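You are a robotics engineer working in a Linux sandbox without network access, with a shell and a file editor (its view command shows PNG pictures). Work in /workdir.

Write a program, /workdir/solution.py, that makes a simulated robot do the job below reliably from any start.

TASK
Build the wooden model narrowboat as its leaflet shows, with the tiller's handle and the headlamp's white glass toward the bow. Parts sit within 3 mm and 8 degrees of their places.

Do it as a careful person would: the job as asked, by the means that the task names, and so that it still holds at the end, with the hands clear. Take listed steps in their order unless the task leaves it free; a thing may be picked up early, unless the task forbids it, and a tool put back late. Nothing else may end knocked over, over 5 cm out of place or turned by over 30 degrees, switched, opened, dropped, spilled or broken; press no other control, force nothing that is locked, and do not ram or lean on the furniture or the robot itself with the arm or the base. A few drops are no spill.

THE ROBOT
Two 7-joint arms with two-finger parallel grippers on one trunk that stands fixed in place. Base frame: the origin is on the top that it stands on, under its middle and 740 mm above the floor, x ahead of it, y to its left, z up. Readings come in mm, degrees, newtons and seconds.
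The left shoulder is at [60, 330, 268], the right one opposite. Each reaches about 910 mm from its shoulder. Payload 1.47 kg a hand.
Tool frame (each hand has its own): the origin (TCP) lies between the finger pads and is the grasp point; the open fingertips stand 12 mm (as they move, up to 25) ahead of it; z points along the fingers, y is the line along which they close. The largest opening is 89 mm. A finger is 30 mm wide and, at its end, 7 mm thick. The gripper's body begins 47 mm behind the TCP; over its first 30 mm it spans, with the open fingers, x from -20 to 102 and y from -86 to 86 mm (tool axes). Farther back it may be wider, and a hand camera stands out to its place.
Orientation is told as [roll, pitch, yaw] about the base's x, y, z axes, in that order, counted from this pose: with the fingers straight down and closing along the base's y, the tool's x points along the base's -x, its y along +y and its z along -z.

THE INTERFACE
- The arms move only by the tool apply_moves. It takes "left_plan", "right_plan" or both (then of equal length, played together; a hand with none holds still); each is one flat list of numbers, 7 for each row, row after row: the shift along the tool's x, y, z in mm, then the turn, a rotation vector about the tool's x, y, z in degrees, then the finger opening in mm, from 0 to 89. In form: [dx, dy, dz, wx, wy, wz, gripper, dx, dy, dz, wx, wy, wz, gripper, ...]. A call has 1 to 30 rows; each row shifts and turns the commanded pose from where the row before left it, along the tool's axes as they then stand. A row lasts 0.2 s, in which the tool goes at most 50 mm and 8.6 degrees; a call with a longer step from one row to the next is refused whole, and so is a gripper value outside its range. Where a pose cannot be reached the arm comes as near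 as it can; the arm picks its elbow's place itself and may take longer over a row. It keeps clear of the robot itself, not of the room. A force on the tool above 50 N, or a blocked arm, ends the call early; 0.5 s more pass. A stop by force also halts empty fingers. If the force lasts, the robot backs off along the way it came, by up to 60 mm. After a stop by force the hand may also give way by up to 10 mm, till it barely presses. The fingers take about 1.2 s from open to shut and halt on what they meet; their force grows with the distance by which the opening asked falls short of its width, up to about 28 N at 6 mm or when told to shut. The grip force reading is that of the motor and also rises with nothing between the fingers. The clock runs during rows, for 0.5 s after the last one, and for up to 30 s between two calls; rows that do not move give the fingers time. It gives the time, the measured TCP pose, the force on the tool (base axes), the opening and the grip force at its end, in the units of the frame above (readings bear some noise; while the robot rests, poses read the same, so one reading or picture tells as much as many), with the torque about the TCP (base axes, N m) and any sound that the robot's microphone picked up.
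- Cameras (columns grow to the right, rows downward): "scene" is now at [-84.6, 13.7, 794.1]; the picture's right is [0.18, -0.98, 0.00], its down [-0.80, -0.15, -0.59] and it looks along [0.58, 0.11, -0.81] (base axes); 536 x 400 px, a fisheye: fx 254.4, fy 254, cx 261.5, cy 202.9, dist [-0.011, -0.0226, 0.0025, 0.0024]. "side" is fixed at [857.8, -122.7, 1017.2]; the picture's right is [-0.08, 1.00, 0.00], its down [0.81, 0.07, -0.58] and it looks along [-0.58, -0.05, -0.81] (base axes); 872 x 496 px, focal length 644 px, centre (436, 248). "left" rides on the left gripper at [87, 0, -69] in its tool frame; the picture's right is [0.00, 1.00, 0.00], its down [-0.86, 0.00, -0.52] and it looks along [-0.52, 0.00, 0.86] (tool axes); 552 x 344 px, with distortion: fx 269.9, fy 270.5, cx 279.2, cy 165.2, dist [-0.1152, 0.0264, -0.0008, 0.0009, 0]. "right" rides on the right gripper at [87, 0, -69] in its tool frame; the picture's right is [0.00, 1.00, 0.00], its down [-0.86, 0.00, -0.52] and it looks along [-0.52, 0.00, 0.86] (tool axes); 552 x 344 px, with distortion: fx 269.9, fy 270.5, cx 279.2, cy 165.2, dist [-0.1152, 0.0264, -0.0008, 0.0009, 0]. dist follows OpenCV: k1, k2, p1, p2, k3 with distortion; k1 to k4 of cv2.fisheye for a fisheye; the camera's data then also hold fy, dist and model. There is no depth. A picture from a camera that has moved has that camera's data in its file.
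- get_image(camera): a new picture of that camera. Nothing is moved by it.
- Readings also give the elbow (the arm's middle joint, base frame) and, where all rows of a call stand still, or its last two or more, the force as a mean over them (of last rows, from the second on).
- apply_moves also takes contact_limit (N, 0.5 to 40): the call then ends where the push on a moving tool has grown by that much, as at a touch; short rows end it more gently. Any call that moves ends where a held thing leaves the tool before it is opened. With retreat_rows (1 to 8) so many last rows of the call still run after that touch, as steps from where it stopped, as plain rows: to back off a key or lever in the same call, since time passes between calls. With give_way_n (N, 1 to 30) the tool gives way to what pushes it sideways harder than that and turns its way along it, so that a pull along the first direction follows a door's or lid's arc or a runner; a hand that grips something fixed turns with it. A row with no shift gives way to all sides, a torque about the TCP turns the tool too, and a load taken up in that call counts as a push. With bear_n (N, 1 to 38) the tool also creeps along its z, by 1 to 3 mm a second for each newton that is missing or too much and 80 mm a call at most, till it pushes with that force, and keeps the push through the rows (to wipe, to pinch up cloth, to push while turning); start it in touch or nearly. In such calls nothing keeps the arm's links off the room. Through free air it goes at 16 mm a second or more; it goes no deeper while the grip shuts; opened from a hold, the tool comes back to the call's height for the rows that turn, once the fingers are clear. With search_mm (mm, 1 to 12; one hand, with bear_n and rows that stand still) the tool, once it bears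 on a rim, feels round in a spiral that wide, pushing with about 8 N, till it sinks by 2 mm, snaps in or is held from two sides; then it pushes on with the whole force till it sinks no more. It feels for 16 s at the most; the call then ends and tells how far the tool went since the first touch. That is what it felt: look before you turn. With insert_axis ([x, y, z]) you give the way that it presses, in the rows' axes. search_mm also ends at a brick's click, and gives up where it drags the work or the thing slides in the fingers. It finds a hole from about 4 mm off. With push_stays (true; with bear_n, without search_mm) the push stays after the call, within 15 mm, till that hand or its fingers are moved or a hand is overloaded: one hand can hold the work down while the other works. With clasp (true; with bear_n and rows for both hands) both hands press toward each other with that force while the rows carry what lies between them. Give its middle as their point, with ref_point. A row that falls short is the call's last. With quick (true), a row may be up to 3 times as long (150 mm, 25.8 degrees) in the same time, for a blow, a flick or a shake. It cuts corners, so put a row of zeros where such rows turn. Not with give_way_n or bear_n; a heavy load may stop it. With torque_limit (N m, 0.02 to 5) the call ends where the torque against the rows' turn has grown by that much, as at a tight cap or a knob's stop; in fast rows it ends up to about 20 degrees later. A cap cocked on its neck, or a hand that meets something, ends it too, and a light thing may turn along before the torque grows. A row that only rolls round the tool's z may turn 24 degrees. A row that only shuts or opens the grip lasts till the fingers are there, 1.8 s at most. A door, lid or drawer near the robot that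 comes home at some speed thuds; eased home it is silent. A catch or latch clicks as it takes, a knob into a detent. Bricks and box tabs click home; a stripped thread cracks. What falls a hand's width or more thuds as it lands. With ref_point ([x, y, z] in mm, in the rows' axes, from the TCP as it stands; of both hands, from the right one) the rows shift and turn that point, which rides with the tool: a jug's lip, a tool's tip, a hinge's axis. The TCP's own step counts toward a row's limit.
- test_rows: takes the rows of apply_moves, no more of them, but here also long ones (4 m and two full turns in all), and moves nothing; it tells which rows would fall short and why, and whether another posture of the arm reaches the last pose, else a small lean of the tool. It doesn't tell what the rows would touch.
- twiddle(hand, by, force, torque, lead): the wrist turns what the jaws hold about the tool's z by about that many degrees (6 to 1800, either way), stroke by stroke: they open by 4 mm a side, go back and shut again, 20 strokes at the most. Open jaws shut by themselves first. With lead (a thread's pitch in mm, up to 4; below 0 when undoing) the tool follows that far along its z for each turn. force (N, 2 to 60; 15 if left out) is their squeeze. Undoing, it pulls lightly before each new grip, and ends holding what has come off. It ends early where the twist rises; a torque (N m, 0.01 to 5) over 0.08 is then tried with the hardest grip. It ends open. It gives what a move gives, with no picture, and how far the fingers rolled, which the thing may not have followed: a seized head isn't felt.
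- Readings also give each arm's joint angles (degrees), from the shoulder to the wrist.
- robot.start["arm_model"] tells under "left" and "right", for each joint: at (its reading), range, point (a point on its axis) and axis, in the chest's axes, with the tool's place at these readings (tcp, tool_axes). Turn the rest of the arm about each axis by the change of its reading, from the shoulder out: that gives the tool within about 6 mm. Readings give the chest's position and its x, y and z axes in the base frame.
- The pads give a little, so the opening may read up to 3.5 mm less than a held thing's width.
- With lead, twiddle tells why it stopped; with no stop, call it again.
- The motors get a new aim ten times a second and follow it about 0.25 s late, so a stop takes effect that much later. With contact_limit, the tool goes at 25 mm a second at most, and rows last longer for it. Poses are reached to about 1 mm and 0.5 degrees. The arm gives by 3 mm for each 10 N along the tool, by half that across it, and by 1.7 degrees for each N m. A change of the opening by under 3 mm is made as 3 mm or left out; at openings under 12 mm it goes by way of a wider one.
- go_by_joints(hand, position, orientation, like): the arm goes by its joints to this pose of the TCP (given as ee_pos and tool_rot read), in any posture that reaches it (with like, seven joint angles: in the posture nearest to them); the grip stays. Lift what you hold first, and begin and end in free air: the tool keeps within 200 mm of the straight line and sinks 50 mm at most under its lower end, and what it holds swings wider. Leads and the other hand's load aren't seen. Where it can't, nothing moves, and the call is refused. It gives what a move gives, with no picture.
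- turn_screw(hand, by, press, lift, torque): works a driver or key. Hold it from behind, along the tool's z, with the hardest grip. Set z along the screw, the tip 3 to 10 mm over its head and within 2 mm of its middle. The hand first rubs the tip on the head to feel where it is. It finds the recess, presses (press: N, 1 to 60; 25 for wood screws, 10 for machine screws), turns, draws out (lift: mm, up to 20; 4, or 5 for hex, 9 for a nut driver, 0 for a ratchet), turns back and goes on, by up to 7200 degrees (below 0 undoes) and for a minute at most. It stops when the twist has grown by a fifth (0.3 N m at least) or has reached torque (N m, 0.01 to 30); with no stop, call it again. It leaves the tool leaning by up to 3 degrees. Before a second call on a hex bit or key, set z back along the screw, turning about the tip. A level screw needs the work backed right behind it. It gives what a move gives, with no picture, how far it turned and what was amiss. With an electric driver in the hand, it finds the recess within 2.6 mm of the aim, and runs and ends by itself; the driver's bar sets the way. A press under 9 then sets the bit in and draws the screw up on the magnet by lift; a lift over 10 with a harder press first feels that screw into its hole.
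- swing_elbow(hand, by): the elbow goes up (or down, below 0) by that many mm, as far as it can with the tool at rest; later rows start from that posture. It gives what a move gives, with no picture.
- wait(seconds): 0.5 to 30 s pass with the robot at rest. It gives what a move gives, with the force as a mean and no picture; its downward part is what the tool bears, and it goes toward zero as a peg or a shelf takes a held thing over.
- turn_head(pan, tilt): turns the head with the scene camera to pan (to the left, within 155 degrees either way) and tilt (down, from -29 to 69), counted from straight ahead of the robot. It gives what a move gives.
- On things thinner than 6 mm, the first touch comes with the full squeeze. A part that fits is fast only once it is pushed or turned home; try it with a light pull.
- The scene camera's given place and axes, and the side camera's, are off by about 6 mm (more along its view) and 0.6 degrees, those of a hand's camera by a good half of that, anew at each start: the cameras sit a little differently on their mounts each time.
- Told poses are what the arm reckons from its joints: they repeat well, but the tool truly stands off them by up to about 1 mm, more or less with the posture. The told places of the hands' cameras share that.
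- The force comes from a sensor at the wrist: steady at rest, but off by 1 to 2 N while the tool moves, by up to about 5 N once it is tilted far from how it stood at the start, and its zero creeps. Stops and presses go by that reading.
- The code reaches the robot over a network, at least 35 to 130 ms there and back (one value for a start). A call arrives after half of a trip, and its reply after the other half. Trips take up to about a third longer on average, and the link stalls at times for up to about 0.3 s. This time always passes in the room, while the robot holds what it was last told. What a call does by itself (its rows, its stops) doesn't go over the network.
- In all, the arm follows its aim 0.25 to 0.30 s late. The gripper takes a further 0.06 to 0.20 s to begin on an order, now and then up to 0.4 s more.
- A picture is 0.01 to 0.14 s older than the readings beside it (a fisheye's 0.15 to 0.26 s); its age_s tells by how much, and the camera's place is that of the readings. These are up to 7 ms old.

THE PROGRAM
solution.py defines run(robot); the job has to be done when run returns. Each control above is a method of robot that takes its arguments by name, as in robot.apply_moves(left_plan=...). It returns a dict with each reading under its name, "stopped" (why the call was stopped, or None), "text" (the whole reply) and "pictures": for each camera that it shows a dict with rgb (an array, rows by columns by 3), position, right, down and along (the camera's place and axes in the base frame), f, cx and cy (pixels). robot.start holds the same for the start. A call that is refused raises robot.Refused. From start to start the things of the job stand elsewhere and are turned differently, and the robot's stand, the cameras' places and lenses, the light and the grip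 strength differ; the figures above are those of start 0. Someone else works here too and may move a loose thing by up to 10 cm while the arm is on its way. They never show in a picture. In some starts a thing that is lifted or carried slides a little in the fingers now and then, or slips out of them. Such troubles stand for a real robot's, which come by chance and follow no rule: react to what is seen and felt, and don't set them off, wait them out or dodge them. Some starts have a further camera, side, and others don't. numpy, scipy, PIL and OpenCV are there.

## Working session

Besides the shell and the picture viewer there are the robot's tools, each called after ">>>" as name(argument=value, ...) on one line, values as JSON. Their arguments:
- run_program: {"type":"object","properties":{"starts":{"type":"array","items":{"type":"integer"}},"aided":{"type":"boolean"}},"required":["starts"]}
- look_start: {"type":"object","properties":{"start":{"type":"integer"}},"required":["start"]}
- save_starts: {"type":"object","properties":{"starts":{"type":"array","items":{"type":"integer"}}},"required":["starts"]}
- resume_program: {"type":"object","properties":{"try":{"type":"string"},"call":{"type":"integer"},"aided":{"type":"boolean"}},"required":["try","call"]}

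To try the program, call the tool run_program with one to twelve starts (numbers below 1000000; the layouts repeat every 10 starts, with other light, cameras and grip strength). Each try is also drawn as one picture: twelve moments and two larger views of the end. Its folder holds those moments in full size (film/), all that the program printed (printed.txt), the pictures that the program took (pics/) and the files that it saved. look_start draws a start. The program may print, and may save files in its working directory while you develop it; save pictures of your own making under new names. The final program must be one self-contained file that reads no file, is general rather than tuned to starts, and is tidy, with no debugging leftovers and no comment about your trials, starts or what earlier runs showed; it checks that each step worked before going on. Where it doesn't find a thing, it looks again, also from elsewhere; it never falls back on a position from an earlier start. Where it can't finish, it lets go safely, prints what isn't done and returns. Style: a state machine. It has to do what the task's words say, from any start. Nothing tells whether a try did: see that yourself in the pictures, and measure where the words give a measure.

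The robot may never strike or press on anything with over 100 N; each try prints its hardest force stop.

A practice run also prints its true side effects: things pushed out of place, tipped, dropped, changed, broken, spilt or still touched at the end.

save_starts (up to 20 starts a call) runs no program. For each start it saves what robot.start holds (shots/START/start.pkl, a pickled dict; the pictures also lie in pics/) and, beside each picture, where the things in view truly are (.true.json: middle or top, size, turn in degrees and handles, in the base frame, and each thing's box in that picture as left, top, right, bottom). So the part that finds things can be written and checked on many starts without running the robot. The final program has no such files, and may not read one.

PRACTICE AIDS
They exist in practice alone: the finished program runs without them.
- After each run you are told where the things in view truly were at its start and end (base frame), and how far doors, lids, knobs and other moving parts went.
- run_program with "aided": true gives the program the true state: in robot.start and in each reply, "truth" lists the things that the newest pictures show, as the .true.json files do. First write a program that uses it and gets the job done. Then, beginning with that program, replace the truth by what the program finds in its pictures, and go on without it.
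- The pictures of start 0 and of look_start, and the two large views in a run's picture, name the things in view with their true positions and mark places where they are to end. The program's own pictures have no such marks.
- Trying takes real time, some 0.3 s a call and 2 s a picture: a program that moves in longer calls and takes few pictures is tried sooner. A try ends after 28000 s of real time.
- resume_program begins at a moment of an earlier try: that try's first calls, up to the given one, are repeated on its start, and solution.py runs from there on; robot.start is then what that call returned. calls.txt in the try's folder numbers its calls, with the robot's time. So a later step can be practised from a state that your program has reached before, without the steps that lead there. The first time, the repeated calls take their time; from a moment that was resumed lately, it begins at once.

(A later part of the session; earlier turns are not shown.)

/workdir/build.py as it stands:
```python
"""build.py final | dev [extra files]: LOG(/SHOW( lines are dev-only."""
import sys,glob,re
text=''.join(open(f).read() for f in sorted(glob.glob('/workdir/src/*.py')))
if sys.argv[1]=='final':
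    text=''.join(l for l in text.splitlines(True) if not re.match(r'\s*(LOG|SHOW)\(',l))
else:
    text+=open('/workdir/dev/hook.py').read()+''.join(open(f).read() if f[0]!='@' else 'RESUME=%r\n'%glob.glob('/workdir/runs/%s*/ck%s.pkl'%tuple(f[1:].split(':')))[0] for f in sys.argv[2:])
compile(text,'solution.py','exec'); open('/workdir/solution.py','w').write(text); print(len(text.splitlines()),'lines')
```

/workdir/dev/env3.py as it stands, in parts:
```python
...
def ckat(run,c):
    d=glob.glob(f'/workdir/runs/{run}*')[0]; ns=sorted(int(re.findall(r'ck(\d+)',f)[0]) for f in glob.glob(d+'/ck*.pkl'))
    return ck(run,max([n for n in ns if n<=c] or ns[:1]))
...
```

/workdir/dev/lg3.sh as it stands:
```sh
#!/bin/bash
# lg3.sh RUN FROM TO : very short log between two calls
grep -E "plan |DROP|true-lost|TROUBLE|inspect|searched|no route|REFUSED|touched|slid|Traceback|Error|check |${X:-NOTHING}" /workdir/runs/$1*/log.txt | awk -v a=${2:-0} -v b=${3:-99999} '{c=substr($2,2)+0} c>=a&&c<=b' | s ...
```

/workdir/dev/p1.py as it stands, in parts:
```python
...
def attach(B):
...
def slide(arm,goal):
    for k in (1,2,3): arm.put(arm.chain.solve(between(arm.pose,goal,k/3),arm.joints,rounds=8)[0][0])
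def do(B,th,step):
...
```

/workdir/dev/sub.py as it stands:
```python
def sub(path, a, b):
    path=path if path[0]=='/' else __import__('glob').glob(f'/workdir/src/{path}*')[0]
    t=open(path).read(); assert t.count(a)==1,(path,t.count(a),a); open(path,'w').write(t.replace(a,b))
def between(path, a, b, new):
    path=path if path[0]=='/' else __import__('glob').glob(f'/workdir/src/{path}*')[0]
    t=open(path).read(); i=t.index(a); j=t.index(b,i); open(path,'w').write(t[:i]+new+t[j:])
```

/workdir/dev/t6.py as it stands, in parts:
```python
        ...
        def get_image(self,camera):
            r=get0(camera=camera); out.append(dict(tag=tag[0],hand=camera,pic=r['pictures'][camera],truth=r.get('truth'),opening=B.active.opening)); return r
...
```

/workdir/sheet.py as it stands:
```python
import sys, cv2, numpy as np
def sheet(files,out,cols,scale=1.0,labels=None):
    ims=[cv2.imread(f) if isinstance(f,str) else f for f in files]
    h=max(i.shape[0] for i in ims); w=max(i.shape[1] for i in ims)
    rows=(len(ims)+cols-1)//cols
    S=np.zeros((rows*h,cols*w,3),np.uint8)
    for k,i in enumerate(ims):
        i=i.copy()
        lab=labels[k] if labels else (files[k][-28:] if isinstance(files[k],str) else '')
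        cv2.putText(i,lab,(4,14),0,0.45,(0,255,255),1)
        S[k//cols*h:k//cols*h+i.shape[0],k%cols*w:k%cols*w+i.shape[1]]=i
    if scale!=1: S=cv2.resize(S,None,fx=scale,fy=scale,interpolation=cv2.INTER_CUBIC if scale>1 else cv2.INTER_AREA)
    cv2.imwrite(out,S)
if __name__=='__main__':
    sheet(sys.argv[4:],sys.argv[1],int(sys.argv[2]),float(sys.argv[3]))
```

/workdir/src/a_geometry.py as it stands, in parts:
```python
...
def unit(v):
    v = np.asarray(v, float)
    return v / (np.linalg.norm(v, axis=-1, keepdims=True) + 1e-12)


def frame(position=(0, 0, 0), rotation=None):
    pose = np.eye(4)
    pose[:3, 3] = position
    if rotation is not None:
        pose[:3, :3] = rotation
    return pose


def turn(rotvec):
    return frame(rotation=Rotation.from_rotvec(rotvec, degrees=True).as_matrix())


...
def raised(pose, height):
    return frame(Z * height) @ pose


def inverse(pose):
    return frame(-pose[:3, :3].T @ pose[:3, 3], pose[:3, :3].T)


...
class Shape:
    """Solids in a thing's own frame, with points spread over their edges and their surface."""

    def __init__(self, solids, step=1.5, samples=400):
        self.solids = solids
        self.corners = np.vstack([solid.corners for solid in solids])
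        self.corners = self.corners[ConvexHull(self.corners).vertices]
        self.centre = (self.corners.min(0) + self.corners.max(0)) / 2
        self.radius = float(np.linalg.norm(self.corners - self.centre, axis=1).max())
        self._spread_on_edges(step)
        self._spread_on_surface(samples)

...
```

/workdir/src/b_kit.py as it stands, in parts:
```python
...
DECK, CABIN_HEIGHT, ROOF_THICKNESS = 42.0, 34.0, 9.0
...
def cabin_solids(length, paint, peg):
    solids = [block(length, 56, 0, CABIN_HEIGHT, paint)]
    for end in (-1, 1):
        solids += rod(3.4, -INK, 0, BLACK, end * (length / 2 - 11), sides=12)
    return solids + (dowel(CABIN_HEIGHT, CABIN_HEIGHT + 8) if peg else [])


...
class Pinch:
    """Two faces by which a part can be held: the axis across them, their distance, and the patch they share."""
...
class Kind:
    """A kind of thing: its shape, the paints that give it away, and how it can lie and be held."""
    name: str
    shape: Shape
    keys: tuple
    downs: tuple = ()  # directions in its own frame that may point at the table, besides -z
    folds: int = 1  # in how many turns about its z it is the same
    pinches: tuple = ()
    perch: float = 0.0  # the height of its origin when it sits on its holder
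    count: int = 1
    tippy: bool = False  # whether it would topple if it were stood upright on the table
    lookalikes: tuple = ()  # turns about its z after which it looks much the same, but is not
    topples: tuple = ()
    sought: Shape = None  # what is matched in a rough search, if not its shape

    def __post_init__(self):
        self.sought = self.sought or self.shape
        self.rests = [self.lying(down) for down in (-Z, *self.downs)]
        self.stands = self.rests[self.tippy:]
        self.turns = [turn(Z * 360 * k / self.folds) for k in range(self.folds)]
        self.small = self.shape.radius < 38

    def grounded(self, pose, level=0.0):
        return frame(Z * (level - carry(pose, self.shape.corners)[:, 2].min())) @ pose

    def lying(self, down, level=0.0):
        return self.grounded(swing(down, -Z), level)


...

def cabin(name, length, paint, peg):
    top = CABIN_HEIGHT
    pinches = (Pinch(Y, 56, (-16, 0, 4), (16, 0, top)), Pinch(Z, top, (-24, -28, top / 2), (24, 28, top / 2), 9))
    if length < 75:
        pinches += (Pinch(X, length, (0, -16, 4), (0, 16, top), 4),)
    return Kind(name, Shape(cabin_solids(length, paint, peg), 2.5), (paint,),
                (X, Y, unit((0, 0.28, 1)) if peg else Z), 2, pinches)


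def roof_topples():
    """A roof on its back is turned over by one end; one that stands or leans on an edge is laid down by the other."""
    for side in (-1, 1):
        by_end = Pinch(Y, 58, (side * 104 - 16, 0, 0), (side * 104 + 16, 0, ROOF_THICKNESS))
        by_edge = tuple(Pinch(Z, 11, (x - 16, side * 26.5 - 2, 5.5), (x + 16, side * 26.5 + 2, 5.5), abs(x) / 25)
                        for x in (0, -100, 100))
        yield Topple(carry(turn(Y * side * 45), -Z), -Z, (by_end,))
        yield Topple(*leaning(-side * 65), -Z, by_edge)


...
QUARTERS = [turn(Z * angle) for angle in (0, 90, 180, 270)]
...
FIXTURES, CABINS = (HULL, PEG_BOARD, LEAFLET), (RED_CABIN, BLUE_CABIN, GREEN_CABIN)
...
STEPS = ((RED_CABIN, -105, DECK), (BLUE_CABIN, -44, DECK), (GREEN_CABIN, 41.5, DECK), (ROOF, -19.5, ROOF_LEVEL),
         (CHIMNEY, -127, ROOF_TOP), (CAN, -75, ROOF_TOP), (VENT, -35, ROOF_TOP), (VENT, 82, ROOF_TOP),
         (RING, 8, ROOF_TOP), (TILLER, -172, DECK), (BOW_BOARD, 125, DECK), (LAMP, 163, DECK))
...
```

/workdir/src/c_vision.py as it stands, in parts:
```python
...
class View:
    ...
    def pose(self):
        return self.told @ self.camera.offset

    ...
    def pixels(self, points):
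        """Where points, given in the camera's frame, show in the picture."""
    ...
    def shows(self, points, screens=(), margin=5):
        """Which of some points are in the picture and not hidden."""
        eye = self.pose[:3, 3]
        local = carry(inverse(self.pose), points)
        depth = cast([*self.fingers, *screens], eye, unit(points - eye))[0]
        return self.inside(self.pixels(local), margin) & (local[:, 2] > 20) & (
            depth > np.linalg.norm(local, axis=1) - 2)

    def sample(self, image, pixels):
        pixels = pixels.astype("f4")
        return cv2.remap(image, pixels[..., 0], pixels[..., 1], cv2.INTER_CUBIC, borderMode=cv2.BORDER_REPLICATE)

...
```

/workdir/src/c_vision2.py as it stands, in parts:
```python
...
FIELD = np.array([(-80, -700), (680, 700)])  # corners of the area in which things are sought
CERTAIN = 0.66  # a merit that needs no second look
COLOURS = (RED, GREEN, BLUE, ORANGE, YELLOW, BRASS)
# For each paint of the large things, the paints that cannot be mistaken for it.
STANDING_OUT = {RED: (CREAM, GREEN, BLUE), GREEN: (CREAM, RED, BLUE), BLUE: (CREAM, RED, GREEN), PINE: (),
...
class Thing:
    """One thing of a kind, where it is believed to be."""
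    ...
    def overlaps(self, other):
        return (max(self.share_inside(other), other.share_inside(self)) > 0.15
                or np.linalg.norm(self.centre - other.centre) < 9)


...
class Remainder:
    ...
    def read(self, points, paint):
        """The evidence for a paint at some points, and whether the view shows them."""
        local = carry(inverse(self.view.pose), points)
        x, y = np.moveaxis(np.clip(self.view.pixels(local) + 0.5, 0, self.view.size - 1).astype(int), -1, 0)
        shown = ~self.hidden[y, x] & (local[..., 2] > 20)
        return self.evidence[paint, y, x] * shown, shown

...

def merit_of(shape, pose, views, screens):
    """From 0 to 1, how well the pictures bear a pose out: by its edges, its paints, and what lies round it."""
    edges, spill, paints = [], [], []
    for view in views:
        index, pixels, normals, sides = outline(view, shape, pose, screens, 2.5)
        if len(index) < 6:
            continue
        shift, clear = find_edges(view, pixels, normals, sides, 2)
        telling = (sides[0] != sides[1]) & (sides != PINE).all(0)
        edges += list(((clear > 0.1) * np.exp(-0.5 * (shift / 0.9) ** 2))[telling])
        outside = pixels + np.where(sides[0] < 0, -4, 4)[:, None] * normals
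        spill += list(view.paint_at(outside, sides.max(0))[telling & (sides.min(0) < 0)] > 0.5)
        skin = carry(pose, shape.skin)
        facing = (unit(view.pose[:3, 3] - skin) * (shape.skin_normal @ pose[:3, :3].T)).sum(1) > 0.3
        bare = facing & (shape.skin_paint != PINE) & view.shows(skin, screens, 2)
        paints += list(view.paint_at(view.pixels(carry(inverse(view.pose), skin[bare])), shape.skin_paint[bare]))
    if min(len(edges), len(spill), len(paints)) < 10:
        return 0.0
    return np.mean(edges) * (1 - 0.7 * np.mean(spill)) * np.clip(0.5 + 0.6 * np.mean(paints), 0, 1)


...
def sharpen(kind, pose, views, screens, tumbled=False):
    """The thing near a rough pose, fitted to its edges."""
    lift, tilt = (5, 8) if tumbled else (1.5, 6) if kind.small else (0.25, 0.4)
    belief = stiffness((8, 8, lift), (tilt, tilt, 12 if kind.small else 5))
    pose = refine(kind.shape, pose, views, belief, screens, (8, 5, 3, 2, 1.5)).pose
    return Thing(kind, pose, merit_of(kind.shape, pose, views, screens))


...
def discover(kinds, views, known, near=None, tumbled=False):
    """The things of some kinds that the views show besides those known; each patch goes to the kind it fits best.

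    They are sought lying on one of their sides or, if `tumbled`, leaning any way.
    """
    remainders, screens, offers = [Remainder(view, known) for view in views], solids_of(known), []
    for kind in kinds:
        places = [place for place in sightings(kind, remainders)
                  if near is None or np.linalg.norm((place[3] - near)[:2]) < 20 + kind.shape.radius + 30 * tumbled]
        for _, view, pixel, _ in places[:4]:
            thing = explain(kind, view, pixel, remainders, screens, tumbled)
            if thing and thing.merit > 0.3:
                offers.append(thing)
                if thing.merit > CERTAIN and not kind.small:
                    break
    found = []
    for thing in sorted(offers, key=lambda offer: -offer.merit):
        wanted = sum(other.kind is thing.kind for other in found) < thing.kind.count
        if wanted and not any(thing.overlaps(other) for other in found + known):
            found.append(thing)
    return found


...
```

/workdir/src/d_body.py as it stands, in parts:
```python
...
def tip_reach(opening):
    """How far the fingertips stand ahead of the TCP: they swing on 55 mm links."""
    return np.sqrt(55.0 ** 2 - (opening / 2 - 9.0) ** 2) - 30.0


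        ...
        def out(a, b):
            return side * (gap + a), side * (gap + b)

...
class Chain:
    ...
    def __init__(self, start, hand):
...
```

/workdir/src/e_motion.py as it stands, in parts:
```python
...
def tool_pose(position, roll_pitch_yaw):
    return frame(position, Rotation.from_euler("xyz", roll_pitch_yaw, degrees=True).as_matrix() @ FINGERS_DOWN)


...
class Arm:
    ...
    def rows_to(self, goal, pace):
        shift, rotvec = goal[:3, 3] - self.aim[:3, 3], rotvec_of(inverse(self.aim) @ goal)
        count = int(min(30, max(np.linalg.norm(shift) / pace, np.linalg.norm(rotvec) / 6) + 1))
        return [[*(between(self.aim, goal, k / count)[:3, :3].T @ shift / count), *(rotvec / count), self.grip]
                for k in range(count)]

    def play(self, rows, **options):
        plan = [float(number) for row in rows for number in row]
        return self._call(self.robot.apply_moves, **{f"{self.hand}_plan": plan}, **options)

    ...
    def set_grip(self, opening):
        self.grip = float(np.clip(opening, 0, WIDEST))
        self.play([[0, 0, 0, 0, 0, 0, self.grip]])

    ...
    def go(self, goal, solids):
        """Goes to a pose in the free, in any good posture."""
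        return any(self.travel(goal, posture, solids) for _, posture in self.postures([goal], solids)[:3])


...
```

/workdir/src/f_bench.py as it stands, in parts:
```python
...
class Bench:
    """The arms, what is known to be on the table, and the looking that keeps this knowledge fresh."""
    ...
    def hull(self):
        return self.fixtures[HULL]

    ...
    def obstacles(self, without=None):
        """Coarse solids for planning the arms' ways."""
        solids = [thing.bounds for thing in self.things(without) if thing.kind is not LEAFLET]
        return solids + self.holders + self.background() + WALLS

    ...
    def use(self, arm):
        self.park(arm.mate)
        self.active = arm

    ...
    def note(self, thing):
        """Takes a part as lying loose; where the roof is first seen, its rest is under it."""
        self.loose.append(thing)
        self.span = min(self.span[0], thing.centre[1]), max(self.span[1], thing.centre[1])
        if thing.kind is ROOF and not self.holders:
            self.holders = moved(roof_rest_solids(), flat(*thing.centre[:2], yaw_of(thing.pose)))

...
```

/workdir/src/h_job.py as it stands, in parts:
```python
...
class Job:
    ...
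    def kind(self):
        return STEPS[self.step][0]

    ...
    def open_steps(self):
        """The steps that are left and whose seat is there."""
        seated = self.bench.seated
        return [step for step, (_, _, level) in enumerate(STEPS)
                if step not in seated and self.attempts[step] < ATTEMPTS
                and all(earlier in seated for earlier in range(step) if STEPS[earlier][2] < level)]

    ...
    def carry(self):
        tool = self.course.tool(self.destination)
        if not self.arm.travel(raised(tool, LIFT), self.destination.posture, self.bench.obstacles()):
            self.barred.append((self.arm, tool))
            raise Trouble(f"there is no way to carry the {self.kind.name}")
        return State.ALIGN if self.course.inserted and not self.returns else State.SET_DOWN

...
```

```bash
cd /workdir && W=150 dev/lg3.sh 021_start65 200 700 | head -50; echo; W=150 dev/lg3.sh 020_start51 190 500 | head -20; sed -n '225,232p;305,311p' runs/021_start65/calls.txt | cut -c1-200
```

```text
c209 inspect [437 -183 12] 3 (chimney@[437 -181 8.6]t88m0.6)
c209 plan red cabin@[405 516 20]t0m0.9 left 34 seat 56 15 15
c228 TROUBLE left arm was stopped on its way: stopped (left hand): left tool
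c238 plan red cabin@[411 434 20]t0m0.8 left 21 seat 56 15 15
c267 check [-0.0 0.3 -0.7] (0.9 0.7)
c267 plan blue cabin@[353 367 16]t0m0.9 left 20 seat 56 0.0 0.0
c295 check [-0.1 0.2 -0.2] (0.3 0.4)
c295 plan green cabin@[203 463 20]t1m0.9 left 38 seat 56 15 14
c309 TROUBLE left arm was stopped on its way: stopped (left hand): left tool
c319 plan green cabin@[205 464 20]t1m0.9 left 35 seat 56 15 14
c362 check [0.2 -0.0 0.2] (0.5 0.6)
c362 plan roof@[379 138 20]t0m0.7 left 25 seat 58 0.0 0.1
c375 TROUBLE left arm was stopped on its way: stopped (left hand): left tool
c384 plan roof@[379 137 20]t0m0.8 left 21 seat 58 0.0 0.1
c400 TROUBLE a move left hand ended early: stopped in row 6 (left hand): left tool
c409 TROUBLE there is no way to take roof
c415 TROUBLE there is no way to take roof
c421 TROUBLE there is no way to take roof
c457 plan tiller@[521 -152 7.1]t90m0.7 left 106 seat 12 0.0 90
c488 searched [-6.6 -0.8 1.8] [-2.8 -5.6 3.7]
c525 inspect [250 279 53] 3 (tiller@[266 287 63]t0m0.6)
c525 plan tiller@[266 287 63]t0m0.6 right 11 seat 12 0.0 0.2
c551 TROUBLE a move right hand ended early: fell short
c575 inspect [238 276 54] 3 (tiller@[254 277 63]t0m0.4)
c575 plan headlamp@[384 -52 19]t0m0.8 right 21 seat 15 0.0 0.1
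c602 check [-0.1 -0.5 0.9] (1.0 0.9)
c602 plan bow board@[255 -302 31]t0m0.7 left 39 seat 51 0.0 0.1
c624 TROUBLE left arm was stopped on its way: stopped (left hand): left tool
c643 inspect [462 -138 12] 3 (bow board@[469 -131 4.8]t88m0.7)
c643 plan bow board@[469 -131 4.8]t88m0.7 left inf detour 51 0.0 0.0
c667 check [-39 -133 -39] (140 101)
c667 plan bow board@[120 45 3.3]t88m0.0 left inf detour 51 0.0 0.0
c686 check [-39 -133 -38] (140 100)
c686 plan bow board@[120 44 4.1]t88m0.0 left inf detour 51 0.0 0.0

c190 inspect [94 -158 12] 3 (chimney@[97 -149 8.1]t89m0.5)
c190 plan red cabin@[406 453 21]t0m0.8 left 21 seat 56 15 14
c203 TROUBLE a move left hand ended early: stopped in row 5 (left hand): left tool
c212 plan red cabin@[406 457 20]t164m0.5 left 216 detour 70 30 44
c225 plan red cabin@[407 454 20]t0m0.8 left 23 seat 56 15 14
c255 check [-0.3 -0.2 -0.7] (0.7 0.8)
c255 plan blue cabin@[281 542 17]t0m0.8 left 19 seat 56 0.0 0.0
c283 check [0.4 -0.3 -0.1] (0.1 1.6)
c283 plan green cabin@[227 376 21]t1m0.9 left 35 seat 56 15 14
c316 check [0.1 0.3 -0.2] (0.4 0.2)
c316 TROUBLE there is no way to take roof
c323 plan roof@[320 109 19]t0m0.8 left 23 seat 58 0.0 0.1
c353 check [0.8 -0.2 0.3] (1.0 0.4)
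c353 plan chimney@[97 -149 8.1]t89m0.5 left 60 seat 13 0.0 90
c383 check [0.0 -0.1 -1.2] (1.2 1.1)
c383 plan can@[321 -57 11]t91m0.7 left 111 detour 20 0.0 0.0
c407 check [322 252 -73] (412 94)
c407 plan can@[449 -164 11]t94m0.0 left 81 seat 20 15 76
c436 check [-0.7 0.0 0.3] (0.4 2.8)
c436 plan ring@[330 -411 8.6]t19m0.5 right 110 seat 33 30 4.9
225 405.4 s get_image
226 407.7 s apply_moves
227 409.3 s apply_moves
228 411.1 s go_by_joints
229 413.1 s wait
230 414.7 s apply_moves
231 416.5 s apply_moves
232 424.6 s go_by_joints
305 525.1 s wait
306 525.2 s get_image
307 527.2 s apply_moves
308 528.8 s apply_moves
309 530.4 s go_by_joints
310 532.4 s wait
311 533.4 s apply_moves
```

```bash
cd /workdir && W=130 dev/lg3.sh 023_start72 200 700 | grep -E "cabin|green|blue|red" | head -30; echo; W=130 dev/lg3.sh 023_start78 200 500 | grep -E "cabin|green|blue|red"| head -16; cat dev/env.py
```

```text
c203 DROP red GRASP [441 209 73] hull [-301 174 73] 0.0
c210 true-lost red [449 201 21] hull [-292 182 21] tilt 0 yaw -176
c215 plan red cabin@[448 201 20]t0m0.8 left 44 seat 70 15 15
c245 plan blue cabin@[117 -11 16]t0m0.9 left 21 seat 56 0.0 0.0
c265 DROP blue ALIGN [264 -48 112] hull [-40 -0.8 111] 0.0
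c272 true-lost blue [330 -133 24] hull [43 65 23] tilt 19 yaw -1.0
c285 inspect [331 -138 28] blue 3 blue cabin@[330 -132 24]t19m0.8
c285 plan blue cabin@[330 -132 24]t19m0.8 left 19 seat 56 0.4 18
c311 plan green cabin@[211 221 21]t0m0.7 right 23 seat 56 0.0 0.0
c337 DROP green CARRY [280 44 143] hull [-133 15 143] 0.0
c344 true-lost green [370 30 33] hull [-119 104 32] tilt 162 yaw -98
c357 inspect [365 30 32] green 3 green cabin@[366 29 41]t2m0.4
c357 plan green cabin@[366 29 41]t2m0.4 right 13 seat 56 0.0 0.0
c378 inspect [367 29 41] green 3 green cabin@[368 29 42]t1m0.5
c378 plan green cabin@[368 29 42]t1m0.5 right 12 seat 56 0.0 0.0
c399 inspect [367 29 41] green 3 green cabin@[368 29 41]t1m0.5
c399 plan green cabin@[368 29 41]t1m0.5 right 11 seat 56 0.0 0.0
c408 TROUBLE fingers did not shut squarely on green cabin
c414 true-lost green [368 30 33] hull [-119 102 32] tilt 163 yaw -96
c427 inspect [366 29 41] green 3 green cabin@[366 29 41]t1m0.5
c427 plan green cabin@[366 29 41]t1m0.5 right 14 seat 56 0.0 0.0
c495 TROUBLE green does not go in
c507 plan green cabin@[365 28 42]t13m0.0 left 47 seat 56 19 15
c587 TROUBLE green does not go in
c603 true-lost green [368 28 32] hull [-115 101 31] tilt 164 yaw -95
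c615 inspect [363 28 41] green 3 green cabin@[364 28 42]t1m0.6
c615 plan green cabin@[364 28 42]t1m0.6 left 13 seat 56 0.0 0.0
c687 TROUBLE green does not go in
c700 plan green cabin@[362 28 40]t4m0.0 left 10 seat 56 0.0 0.1

c203 plan red cabin@[62 128 21]t0m0.9 right 14 seat 56 0.0 0.0
c221 DROP red CARRY [267 294 113] hull [-105 0.6 113] 0.0
c228 true-lost red [170 282 21] hull [-94 -97 20] tilt 167 yaw -134
c243 inspect [157 285 21] red 3 red cabin@[169 280 21]t167m0.8
c243 plan red cabin@[169 280 21]t167m0.8 right 188 detour 70 19 74
c266 plan red cabin@[450 -268 28]t90m0.0 right 96 seat 70 60 30
c299 plan blue cabin@[342 478 16]t1m0.8 left 33 seat 56 0.0 0.1
c321 DROP blue CARRY [334 336 139] hull [-147 67 138] 0.0
c328 true-lost blue [414 352 17] hull [-161 147 15] tilt 180 yaw -165
c331 plan blue cabin@[414 352 16]t0m0.8 left 24 seat 56 15 15
c386 TROUBLE blue does not go in
c398 plan blue cabin@[413 353 17]t0m0.0 left 24 seat 56 15 15
c454 TROUBLE blue does not go in
c466 plan blue cabin@[413 352 16]t0m0.0 left 24 seat 56 15 15
import sys,pickle,time,glob; sys.path[:0]=['/workdir','/workdir/dev']
import os; os.environ['OPENBLAS_NUM_THREADS']='1'
for f in sorted(glob.glob('/workdir/src/*.py')): exec(compile(open(f).read(),f,'exec'))
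from sheet import sheet
np.set_printoptions(suppress=True,linewidth=170,precision=2)
def survey(st):
    S=pickle.load(open(glob.glob(f'/workdir/runs/00[78]_start{st}/survey.pkl')[0],'rb')); start=pickle.load(open(f'/workdir/shots/{st}/start.pkl','rb'))
    C={h:Camera(start['pictures'][h],tool_pose(start[h+'_ee_pos'],start[h+'_tool_rot'])) for h in HANDS}; truth=[]
    for s in S:
        s['view']=View(s['pic'],C[s['hand']],89)
        for t in s['truth']:
            if t not in truth: truth.append(t)
    return S,C,truth,start
def draw(v,items,scale=3,crop=True,screens=(),pad=10):
    im=cv2.resize(np.clip(v.colours,0,255).astype('u1')[:,:,::-1],None,fx=scale,fy=scale,interpolation=cv2.INTER_CUBIC); U=[]
    for sh,T in items:
        uv=outline(v,sh,T,screens,2)[1]; U.append(uv)
        for u in uv: cv2.circle(im,tuple((((u+.5)*scale-.5)*8).astype(int)),6,(0,255,0),-1,cv2.LINE_AA,3)
    uv=np.vstack(U) if U else []
    if crop and len(uv):
        a=np.maximum((uv.min(0)-pad)*scale,0).astype(int); b=((uv.max(0)+pad)*scale).astype(int); im=im[a[1]:b[1],a[0]:b[0]]
    return np.ascontiguousarray(im[::-1,::-1])
```

```bash
cd /workdir && V=0 PAD=85 SC=3 python dev/rp.py 023_start72:357:green:365,30 023_start78:243:red:169,280 2>&1 | tail; cp v/a.png v/b.png;  N=2 V=0 PAD=60 SC=3 python dev/rp.py 023_start78:331:blue:414,352; python - <<'E'
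import cv2,numpy as np
a,b=cv2.imread('/workdir/v/b.png'),cv2.imread('/workdir/v/a.png'); b=np.pad(b,((0,0),(0,a.shape[1]-b.shape[1]),(0,0))); cv2.imwrite('/workdir/v/a.png',np.vstack([a,b]))
E
```

```text
023_start72:357:green:365,30 [(np.float64(0.9), array([373.,  28.,  33.]))]
(array([365.99,  29.17,  41.95]), np.float64(2.4951272817574948), np.float64(0.4590748745745532))
023_start78:243:red:169,280 [(np.float64(0.86), array([153., 272.,  12.]))]
(array([169.45, 280.88,  21.08]), np.float64(167.19613968501363), np.float64(0.8924541200735536))
023_start78:331:blue:414,352 [(np.float64(0.81), array([413., 358.,  12.]))]
(array([414.4 , 352.9 ,  16.68]), np.float64(0.16175376131119282), np.float64(0.8318005411103576))
```

View /workdir/v/a.png

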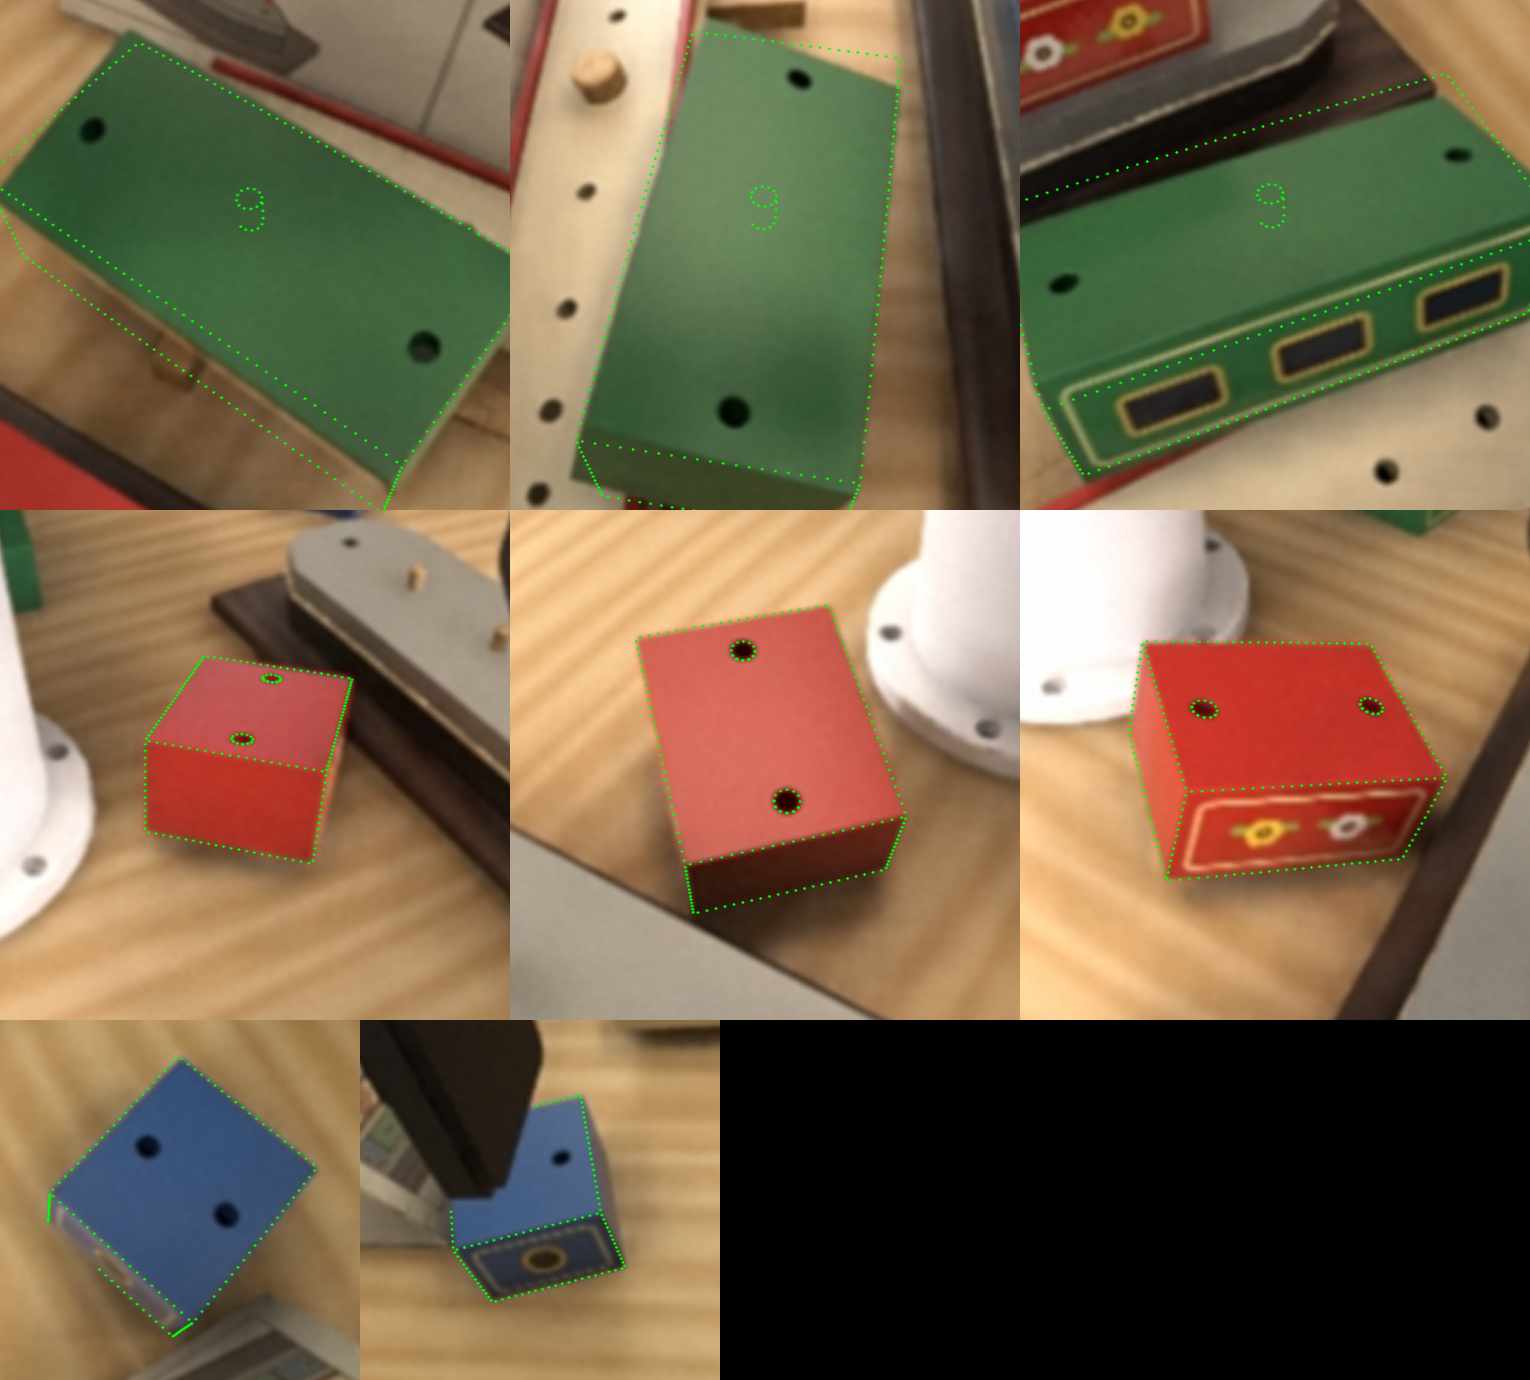

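```bash
cd /workdir && python - <<'E'
exec(open('/workdir/dev/sub.py').read())
sub('a_geo','''    def __init__(self, solids, step=1.5, samples=400):
        self.solids = solids
''','''    def __init__(self, solids, step=1.5, samples=400, spots=()):
        self.solids = solids
        self.spots = spots  # telling places on level faces: point, normal, and whether a hole is there
''')
between('b_kit','def cabin(name','def roof_topples','''def cabin(name, length, paint, peg):
    top = CABIN_HEIGHT
    pinches = (Pinch(Y, 56, (-16, 0, 4), (16, 0, top)), Pinch(Z, top, (-24, -28, top / 2), (24, 28, top / 2), 9))
    if length < 75:
        pinches += (Pinch(X, length, (0, -16, 4), (0, 16, top), 4),)
    spots = [(X * end * (length / 2 - 11) + Z * height, normal, not height)
             for end in (-1, 1) for height, normal in ((0, -Z), (top, Z))]
    return Kind(name, Shape(cabin_solids(length, paint, peg), 2.5, spots=spots), (paint,),
                (X, Y, unit((0, 0.28, 1)) if peg else Z), 2, pinches, lookalikes=(frame(Z * top) @ turn(X * 180),))


''')
sub('b_kit','# turns about its z after which','# turns after which')
sub('c_vision2','''def merit_of(shape, pose, views, screens):
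    """From 0 to 1, how well the pictures bear a pose out: by its edges, its paints, and what lies round it."""
    edges, spill, paints = [], [], []
''','''def spots_amiss(shape, pose, view, screens):
    """For each of a shape's telling spots in plain view, whether it lacks its hole or has one too many."""
    cross = np.array([X, Y, -X, -Y])
    for point, normal, hole in shape.spots:
        points = carry(pose, point + np.vstack([0 * X, 1.8 * cross, 7.5 * cross]))
        if unit(view.pose[:3, 3] - points[0]) @ pose[:3, :3] @ normal > 0.4 and view.shows(points, screens).all():
            light = view.sample(view.colours, view.pixels(carry(inverse(view.pose), points))[None])[0].max(1)
            yield (light[:5].min() < 0.7 * np.median(light[5:])) != hole


def merit_of(shape, pose, views, screens):
    """From 0 to 1, how well the pictures bear a pose out: by its edges, paints and holes, and what lies round it."""
    edges, spill, paints = [], [], []
    amiss = [wrong for view in views for wrong in spots_amiss(shape, pose, view, screens)]
''')
sub('c_vision2','''    return np.mean(edges) * (1 - 0.7 * np.mean(spill)) * np.clip(0.5 + 0.6 * np.mean(paints), 0, 1)
''','''    return (np.mean(edges) * (1 - 0.7 * np.mean(spill)) * np.clip(0.5 + 0.6 * np.mean(paints), 0, 1)
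            * (1 - 0.5 * np.mean(amiss or [0])))
''')
E
V=1 PAD=85 SC=3 python dev/rp.py 023_start72:357:green:365,30;  N=2 V=0 PAD=60 SC=3 python dev/rp.py 023_start78:331:blue:414,352
```

```text
023_start72:357:green:365,30 [(np.float64(0.9), array([373.,  28.,  33.]))]
   green cabin from z42 t0 -> [366.   29.2  41.9] t2 y82 m0.23
   green cabin from z42 t0 -> [366.9  29.6  42.5] t1 y80 m0.21
   green cabin from z21 t164 -> [366.6  29.1  21.9] t164 y81 m0.10
   green cabin from z28 t90 -> [372.   28.4  29. ] t91 y82 m0.26
   green cabin from z21 t0 -> [372.   30.1  20.9] t1 y82 m0.14
   green cabin from z42 t164 -> [370.9  30.1  41.9] t164 y89 m0.14
   green cabin from z49 t90 -> [358.2  31.4  48.3] t92 y82 m0.13
   green cabin from z29 t89 -> [380.2  27.5  29.5] t88 y82 m0.27
   green cabin* from z33 t22 -> [368.7  29.4  34.6] t21 y82 m0.35
   green cabin* from z37 t10 -> [367.3  29.2  40.9] t18 y82 m0.46
   green cabin* from z27 t160 -> [365.9  30.   26.7] t160 y82 m0.14
   green cabin* from z28 t175 -> [369.8  29.   33.4] t162 y-98 m0.93
   green cabin* from z32 t87 -> [366.6  31.   36. ] t83 y81 m0.45
   green cabin* from z39 t149 -> [372.2  28.5  40.1] t152 y-94 m0.23
   green cabin* from z41 t18 -> [367.3  29.2  40.9] t18 y-98 m0.46
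None
023_start78:331:blue:414,352 [(np.float64(0.81), array([413., 358.,  12.]))]
(array([416.97, 352.55,  25.38]), np.float64(78.96234973837367), np.float64(0.6245410668133456))
```

```bash
cd /workdir && N=2 V=1 PAD=60 SC=3 python dev/rp.py 023_start78:331:blue:414,352
```

```text
023_start78:331:blue:414,352 [(np.float64(0.81), array([413., 358.,  12.]))]
   blue cabin from z17 t0 -> [414.4 352.9  16.7] t0 y16 m0.42
   blue cabin from z17 t180 -> [416.2 356.8  16.9] t179 y-74 m0.22
   blue cabin from z28 t90 -> [418.4 350.1  28.2] t91 y9 m0.25
   blue cabin from z25 t90 -> [417.9 353.1  24.9] t90 y1 m0.15
   blue cabin from z17 t0 -> [416.2 356.8  16.9] t1 y106 m0.54
   blue cabin from z17 t179 -> [410.9 355.3  16.8] t179 y106 m0.21
   blue cabin* from z22 t5 -> [414.4 355.9  18. ] t10 y106 m0.48
   blue cabin* from z29 t83 -> [422.5 350.7  37.2] t83 y84 m0.25
   blue cabin* from z24 t170 -> [418.  355.5  20.5] t177 y-75 m0.20
   blue cabin* from z32 t47 -> [417.4 352.2  42. ] t51 y16 m0.58
   blue cabin* from z31 t94 -> [422.5 350.6  37.4] t97 y-95 m0.44
   blue cabin* from z29 t36 -> [415.8 351.4  33.1] t34 y130 m0.34
   blue cabin* from z35 t75 -> [417.  352.6  25.4] t79 y105 m0.62
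   blue cabin* from z30 t36 -> [420.4 352.1  31.6] t38 y103 m0.46
   blue cabin* from z33 t128 -> [415.  353.9  24.8] t128 y118 m0.18
   blue cabin* from z32 t124 -> [420.4 344.8  32.1] t104 y-41 m0.21
   blue cabin* from z25 t101 -> [417.  352.7  24.7] t101 y105 m0.52
(array([416.97, 352.55,  25.38]), np.float64(78.96234973837367), np.float64(0.6245410668133456))
```

```bash
cd /workdir && python - <<'E'
exec(open('/workdir/dev/sub.py').read())
sub('b_kit','''pinches, lookalikes=(frame(Z * top) @ turn(X * 180),))''','''pinches,
                lookalikes=QUARTERS[1:2] * (length < 60), flips=(frame(Z * top) @ turn(X * 180),))''')
sub('b_kit','''    lookalikes: tuple = ()  # turns after which it looks much the same, but is not
''','''    lookalikes: tuple = ()  # turns about its z after which it looks much the same, but is not
    flips: tuple = ()  # turns after which only its holes tell that it is not the same
''')
between('c_vision2','def spots_amiss','def merit_of','''def holes_amiss(shape, pose, views, screens):
    """The share of a shape's telling spots in plain view that lack their hole or have one too many."""
    cross, wrong = np.array([X, Y, -X, -Y]), []
    for view, (point, normal, hole) in itertools.product(views, shape.spots):
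        points = carry(pose, point + np.vstack([0 * X, 1.8 * cross, 7.5 * cross]))
        if unit(view.pose[:3, 3] - points[0]) @ pose[:3, :3] @ normal > 0.4 and view.shows(points, screens).all():
            light = view.sample(view.colours, view.pixels(carry(inverse(view.pose), points))[None])[0].max(1)
            wrong.append((light[:5].min() < 0.7 * np.median(light[5:])) != hole)
    return np.mean(wrong or [0])


''')
sub('c_vision2','''    amiss = [wrong for view in views for wrong in spots_amiss(shape, pose, view, screens)]
''','')
sub('c_vision2','(1 - 0.5 * np.mean(amiss or [0])))','(1 - 0.5 * holes_amiss(shape, pose, views, screens)))')
sub('c_vision2','''    return Thing(kind, pose, merit_of(kind.shape, pose, views, screens))
''','''    pose = min([pose] + [pose @ flip for flip in kind.flips], key=lambda pose: holes_amiss(kind.shape, pose, views, screens))
    return Thing(kind, pose, merit_of(kind.shape, pose, views, screens))
''')
sub('c_vision2','''        if wanted and not any(thing.overlaps(other) for other in found + known):
''','''        standing = [other for other in known if thing.merit < PLAIN or other.kind in FIXTURES]
        if wanted and not any(thing.overlaps(other) for other in found + standing):
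''')
sub('c_vision2','''CERTAIN = 0.66  # a merit that needs no second look
''','''CERTAIN = 0.66  # a merit that needs no second look
PLAIN = 0.78  # a merit that overrules what was believed to lie in the same place
''')
sub('f_bench','''        self.loose.append(thing)
''','''        self.loose = [other for other in self.loose if not thing.overlaps(other)] + [thing]
''')
E
V=0 PAD=85 SC=3 python dev/rp.py 023_start72:357:green:365,30;  N=2 V=0 PAD=60 SC=3 python dev/rp.py 023_start78:331:blue:414,352; cat dev/q9.py | head -30
```

```text
023_start72:357:green:365,30 [(np.float64(0.9), array([373.,  28.,  33.]))]
(array([369.75,  28.99,  33.38]), np.float64(162.44756718955276), np.float64(0.9301064956586006))
023_start78:331:blue:414,352 [(np.float64(0.81), array([413., 358.,  12.]))]
(array([414.4 , 352.9 ,  16.71]), np.float64(179.8382462386888), np.float64(0.8449358357250795))
exec(open('/workdir/dev/env3.py').read())
for run in ('019_start42','019_start41','016_start31','013_start20'):
    try: J=ck(run)
    except Exception as e: print(run,e); continue
    B=J.bench
    for c in B.cameras.values(): c.table_tints=[]
    N=picnames(run); V=[load(n,J) for n in N[:18]]; far=[v for v in V if v.pose[2,3]>330][:8]
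    for th in B.loose:
        if th.kind is ROOF:
            scr=solids_of(B.things(th))
            for s in (0,180):
                P=th.pose@turn(Z*s); t=sharpen(ROOF,P,seeing(far,ROOF,P),scr); out=[f'{t.merit:.2f}']
                for n in N[18:]:
                    p=json.load(open(n+'.json'))
                    if p['position'][2]<170 and p['position'][2]>120 and np.linalg.norm(np.array(p['position'][:2])-th.centre[:2])<110 and len(out)<4:
                        v=load(n,J,73); f=refine(ROOF.shape,P,[v],stiffness((4,4,.6),(.4,.4,3)),scr,(12,7,4.5,3,2,1.5,1.5)); out.append(f'{os.path.basename(n)}:{merit_of(ROOF.shape,f.pose,[v],scr):.2f}/{f.support:.2f}')
                print(run,s,int(yaw_of(P)),*out)
        if th.kind is LAMP:
            scr=solids_of(B.things(th)); W=[]
            for n in N[18:60]:
                p=json.load(open(n+'.json'))
                if p['position'][2]<200 and np.linalg.norm(np.array(p['position'])-th.centre)<190: W.append(load(n,J))
            W=seeing(W,LAMP,th.pose)
            print(run,'lamp',int(yaw_of(th.pose)),len(W),[(s,round(sharpen(LAMP,th.pose@turn(Z*s),W,scr).merit,2),[round(sharpen(LAMP,th.pose@turn(Z*s),[w],scr).merit,2) for w in W]) for s in (0,90,180,270)])
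```

```bash
cd /workdir && cat > dev/d2.py <<'E'
"""d2.py RUN:CALL ... replans the current step of a checkpoint offline"""
import sys; A=sys.argv[1:]; sys.argv=sys.argv[:1]; __name__='x'
exec(open('/workdir/dev/p1.py').read())
exec(open('/workdir/dev/env3.py').read().split('\n',1)[1])
for a in A:
    run,c,*name=a.split(':'); J=ckat(run,int(c)); B=J.bench; attach(B)
    step=next(s for s in range(12) if name[0] in STEPS[s][0].name and s not in B.seated) if name else J.open_steps()[0]; th=next(t for t in B.loose if t.kind is STEPS[step][0]); out=[]
    print(a,th.kind.name,th.centre,'hull',carry(inverse(B.hull.pose),th.centre),'axis',th.pose[:3,2]@B.hull.pose[:3,:3])
    for k in range(6):
        r,txt=do(B,th,step); out.append(txt)
        if r in (None,True): break
        th=r
    print('  ','|'.join(out),flush=True)
E
python dev/d2.py 023_start79:780:chim & python dev/d2.py 023_start78:1414:bow; wait; for s in 72 77 78 79; do echo $s; grep -E "no way to take" runs/023_start$s/log.txt | awk '{print $2,$NF}' | awk '{if($2!=p)printf "%s ",$0; p=$2}'; echo; done
```

```text
72

77
c482 roof c951 vent 
78
c1414 board 
79
c780 chimney c1052 can c1712 tiller Traceback (most recent call last):
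  File "/workdir/dev/d2.py", line 7, in <module>
    step=next(s for s in range(12) if name[0] in STEPS[s][0].name and s not in B.seated) if name else J.open_steps()[0]; th=next(t for t in B.loose if t.kind is STEPS[step][0]); out=[]
                                                                                                                            ~~~~^^^^^^^^^^^^^^^^^^^^^^^^^^^^^^^^^^^^^^^^^^^^^^^^
StopIteration
Traceback (most recent call last):
  File "/workdir/dev/d2.py", line 7, in <module>
    step=next(s for s in range(12) if name[0] in STEPS[s][0].name and s not in B.seated) if name else J.open_steps()[0]; th=next(t for t in B.loose if t.kind is STEPS[step][0]); out=[]
                                                                                                                            ~~~~^^^^^^^^^^^^^^^^^^^^^^^^^^^^^^^^^^^^^^^^^^^^^^^^
StopIteration
```

```bash
cd /workdir && python - <<'E'
exec(open('/workdir/dev/sub.py').read())
sub('/workdir/dev/d2.py','B=J.bench; attach(B)','B=J.bench; attach(B); B.loose+=[J.thing]*(J.thing is not None and J.thing not in B.loose)')
E
python dev/d2.py 023_start79:780:chim 023_start79:1052:can 023_start79:1712:till & python dev/d2.py 023_start78:1414:bow 023_start77:482:roof 023_start77:951:vent; wait
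```

```text
023_start78:1414:bow bow board [335.04  46.35  24.33] hull [164.94  57.08  24.21] axis [ 0.8  -0.54 -0.25]
   bow  NONE[335  46]^105 1s
023_start77:482:roof roof [303.87  30.39   7.8 ] hull [-8.27 79.23  7.06] axis [ 0.01 -0.01 -1.  ]
   roof NONE[304  30]^179 2s
023_start79:780:chim chimney [264.06 144.74   7.47] hull [-163.69   57.88    7.68] axis [ 1. -0. -0.]
   chim NONE[264 145]^90 5s
023_start79:1052:can water can [37.04 35.72 10.47] hull [ -56.28 -167.16   10.87] axis [ 0.01  1.   -0.  ]
   wate NONE[37 36]^90 6s
023_start79:1712:till tiller [ 70.95 260.76  17.72] hull [-280.73 -134.81   17.89] axis [-0.24 -0.97 -0.  ]
   till NONE[ 71 261]^90 10s
023_start77:951:vent vent [ 108.77 -233.26   11.84] hull [269.64 -93.76  11.98] axis [-0.01 -0.01 -1.  ]
   vent l1116 60/15 DET[ 347 -102] L3z269 49+2sT|vent l162 60/30 DET[360 345] L4z290 14+1s|vent l37 0/0
```

```bash
cd /workdir && cat > dev/s4.py <<'E'
def run(robot):
    B=Bench(robot); L,R=B.arms
    for a in B.arms:
        x,y,z=a.pose[:3,3]; a.slide(frame((min(x,360),y,max(z,330)),a.pose[:3,:3]))
    solids=B.obstacles()
    def where(arm,name):
        T=robot.get_image(camera=arm.hand)['truth']; return next(t for t in T if name in t['name'])
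    for arm,name,c,top,head,tilt in ((L,'blue',(366,375),34,0,0),(L,'blue',(366,375),34,180,25),(R,'tiller',(381,-346),12,62,0),(R,'chimney',(424,-538),13.6,120,0),(R,'can',(137,-500),21,153,20)):
        B.use(arm); arm.set_grip(0)
        for k in range(2):
            Rr=turn(Z*head)@tool_pose((0,0,0),(0,tilt,0)); T=frame((*c,top+12))@Rr@frame((0,0,-tip_reach(0)))
            if not arm.go(raised(T,70),solids):
                Rr=turn(Z*(head+180))@tool_pose((0,0,0),(0,-tilt,0)); T=frame((*c,top+12))@Rr@frame((0,0,-tip_reach(0)))
                if not arm.go(raised(T,70),solids): print('no way',name); break
            arm.set_grip(60); t=where(arm,name); arm.set_grip(0)
            if np.linalg.norm(np.subtract(t['centre'][:2],c))<3: break
            c=t['centre'][:2]
        arm.slide(T,10); s=arm.slide(raised(T,-20),1.5,contact_limit=3); z=arm.pose[2,3]; d=carry(turn(Z*head),X)
        rows=arm.rows_to(frame(d*30)@arm.aim,3); s2=arm.play(rows,bear_n=5,insert_axis=(arm.pose[:3,:3].T@-Z).tolist()); f=arm.force; arm.aim=arm.pose
        print(name,(s or '')[:40],round(z,1),s2,arm.pose[:3,3].round(1),f)
        arm.slide(raised(arm.pose,70),10); arm.set_grip(60); u=where(arm,name); print('   moved',np.subtract(u['centre'],t['centre']),'dir',d.round(2),t['yaw'],u['yaw'])
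E
python build.py dev dev/s4.py
```

```text
2624 lines
```

>>> run_program(starts=[0], aided=true)

```text
start 0: the program crashed; ended at 28 s after 12 calls; force stops 0; side effects: none; picture: runs/027_start0/film.png
truly, at the start (base frame, mm): model hull middle [210.0, -70.0, 26.0], turned -77.0 degrees; red cabin middle [381.0, 282.0, 21.0], turned 128.0 degrees; blue cabin middle [366.0, 375.0, 17.0], turned -8.0 degrees; green cabin middle [193.0, 228.0, 21.0], turned 97.0 degrees; cabin roof middle [368.0, -77.0, 21.0], turned -82.0 degrees; model chimney middle [424.0, -538.0, 7.0], turned 30.0 degrees; model water can middle [137.0, -500.0, 10.0], turned 63.0 degrees; mushroom vent middle [375.0, -241.0, 12.0], turned -156.0 degrees; mushroom vent middle [515.0, -353.0, 12.0], turned 147.0 degrees; model life ring middle [177.0, -457.0, 5.0], turned 163.0 degrees; model tiller middle [381.0, -346.0, 6.0], turned 152.0 degrees; bow board middle [257.0, -500.0, 32.0], turned -91.0 degrees; model headlamp middle [171.0, -315.0, 18.0], turned -96.0 degrees; model boat leaflet middle [535.0, -63.0, 133.0], turned -91.0 degrees; roof rest middle [368.0, -77.0, 6.0], turned -82.0 degrees; black relay middle [620.0, -370.0, 26.0], turned 0.0 degrees
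truly, at the end (base frame, mm): model hull middle [210.0, -70.0, 26.0], turned -77.0 degrees; red cabin middle [434.0, 294.0, 21.0], turned 126.0 degrees; blue cabin middle [393.0, 376.0, 17.0], turned -8.0 degrees; green cabin middle [193.0, 228.0, 21.0], turned 97.0 degrees; cabin roof middle [368.0, -77.0, 21.0], turned -82.0 degrees; model chimney middle [424.0, -538.0, 7.0], turned 30.0 degrees; model water can middle [137.0, -500.0, 10.0], turned 63.0 degrees; mushroom vent middle [375.0, -241.0, 12.0], turned -156.0 degrees; mushroom vent middle [515.0, -353.0, 12.0], turned 147.0 degrees; model life ring middle [177.0, -457.0, 5.0], turned 163.0 degrees; model tiller middle [381.0, -346.0, 6.0], turned 152.0 degrees; bow board middle [257.0, -500.0, 32.0], turned -91.0 degrees; model headlamp middle [171.0, -315.0, 18.0], turned -96.0 degrees; scrap tray middle [710.0, 280.0, 15.0], turned 180.0 degrees
no way blue
blue stopped in row 10 (left hand): the force 58.9 None [395.9 375.2  58.6] [-2.9 -0.5  6.6]
Traceback (most recent call last):
  File "solution.py", line 2624, in run
    arm.slide(raised(arm.pose,70),10); arm.set_grip(60); u=where(arm,name); print('   moved',np.subtract(u['centre'],t['centre']),'dir',d.round(2),t['yaw'],u['yaw'])
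                                                                                                                     ^
UnboundLocalError: cannot access local variable 't' where it is not associated with a value
```

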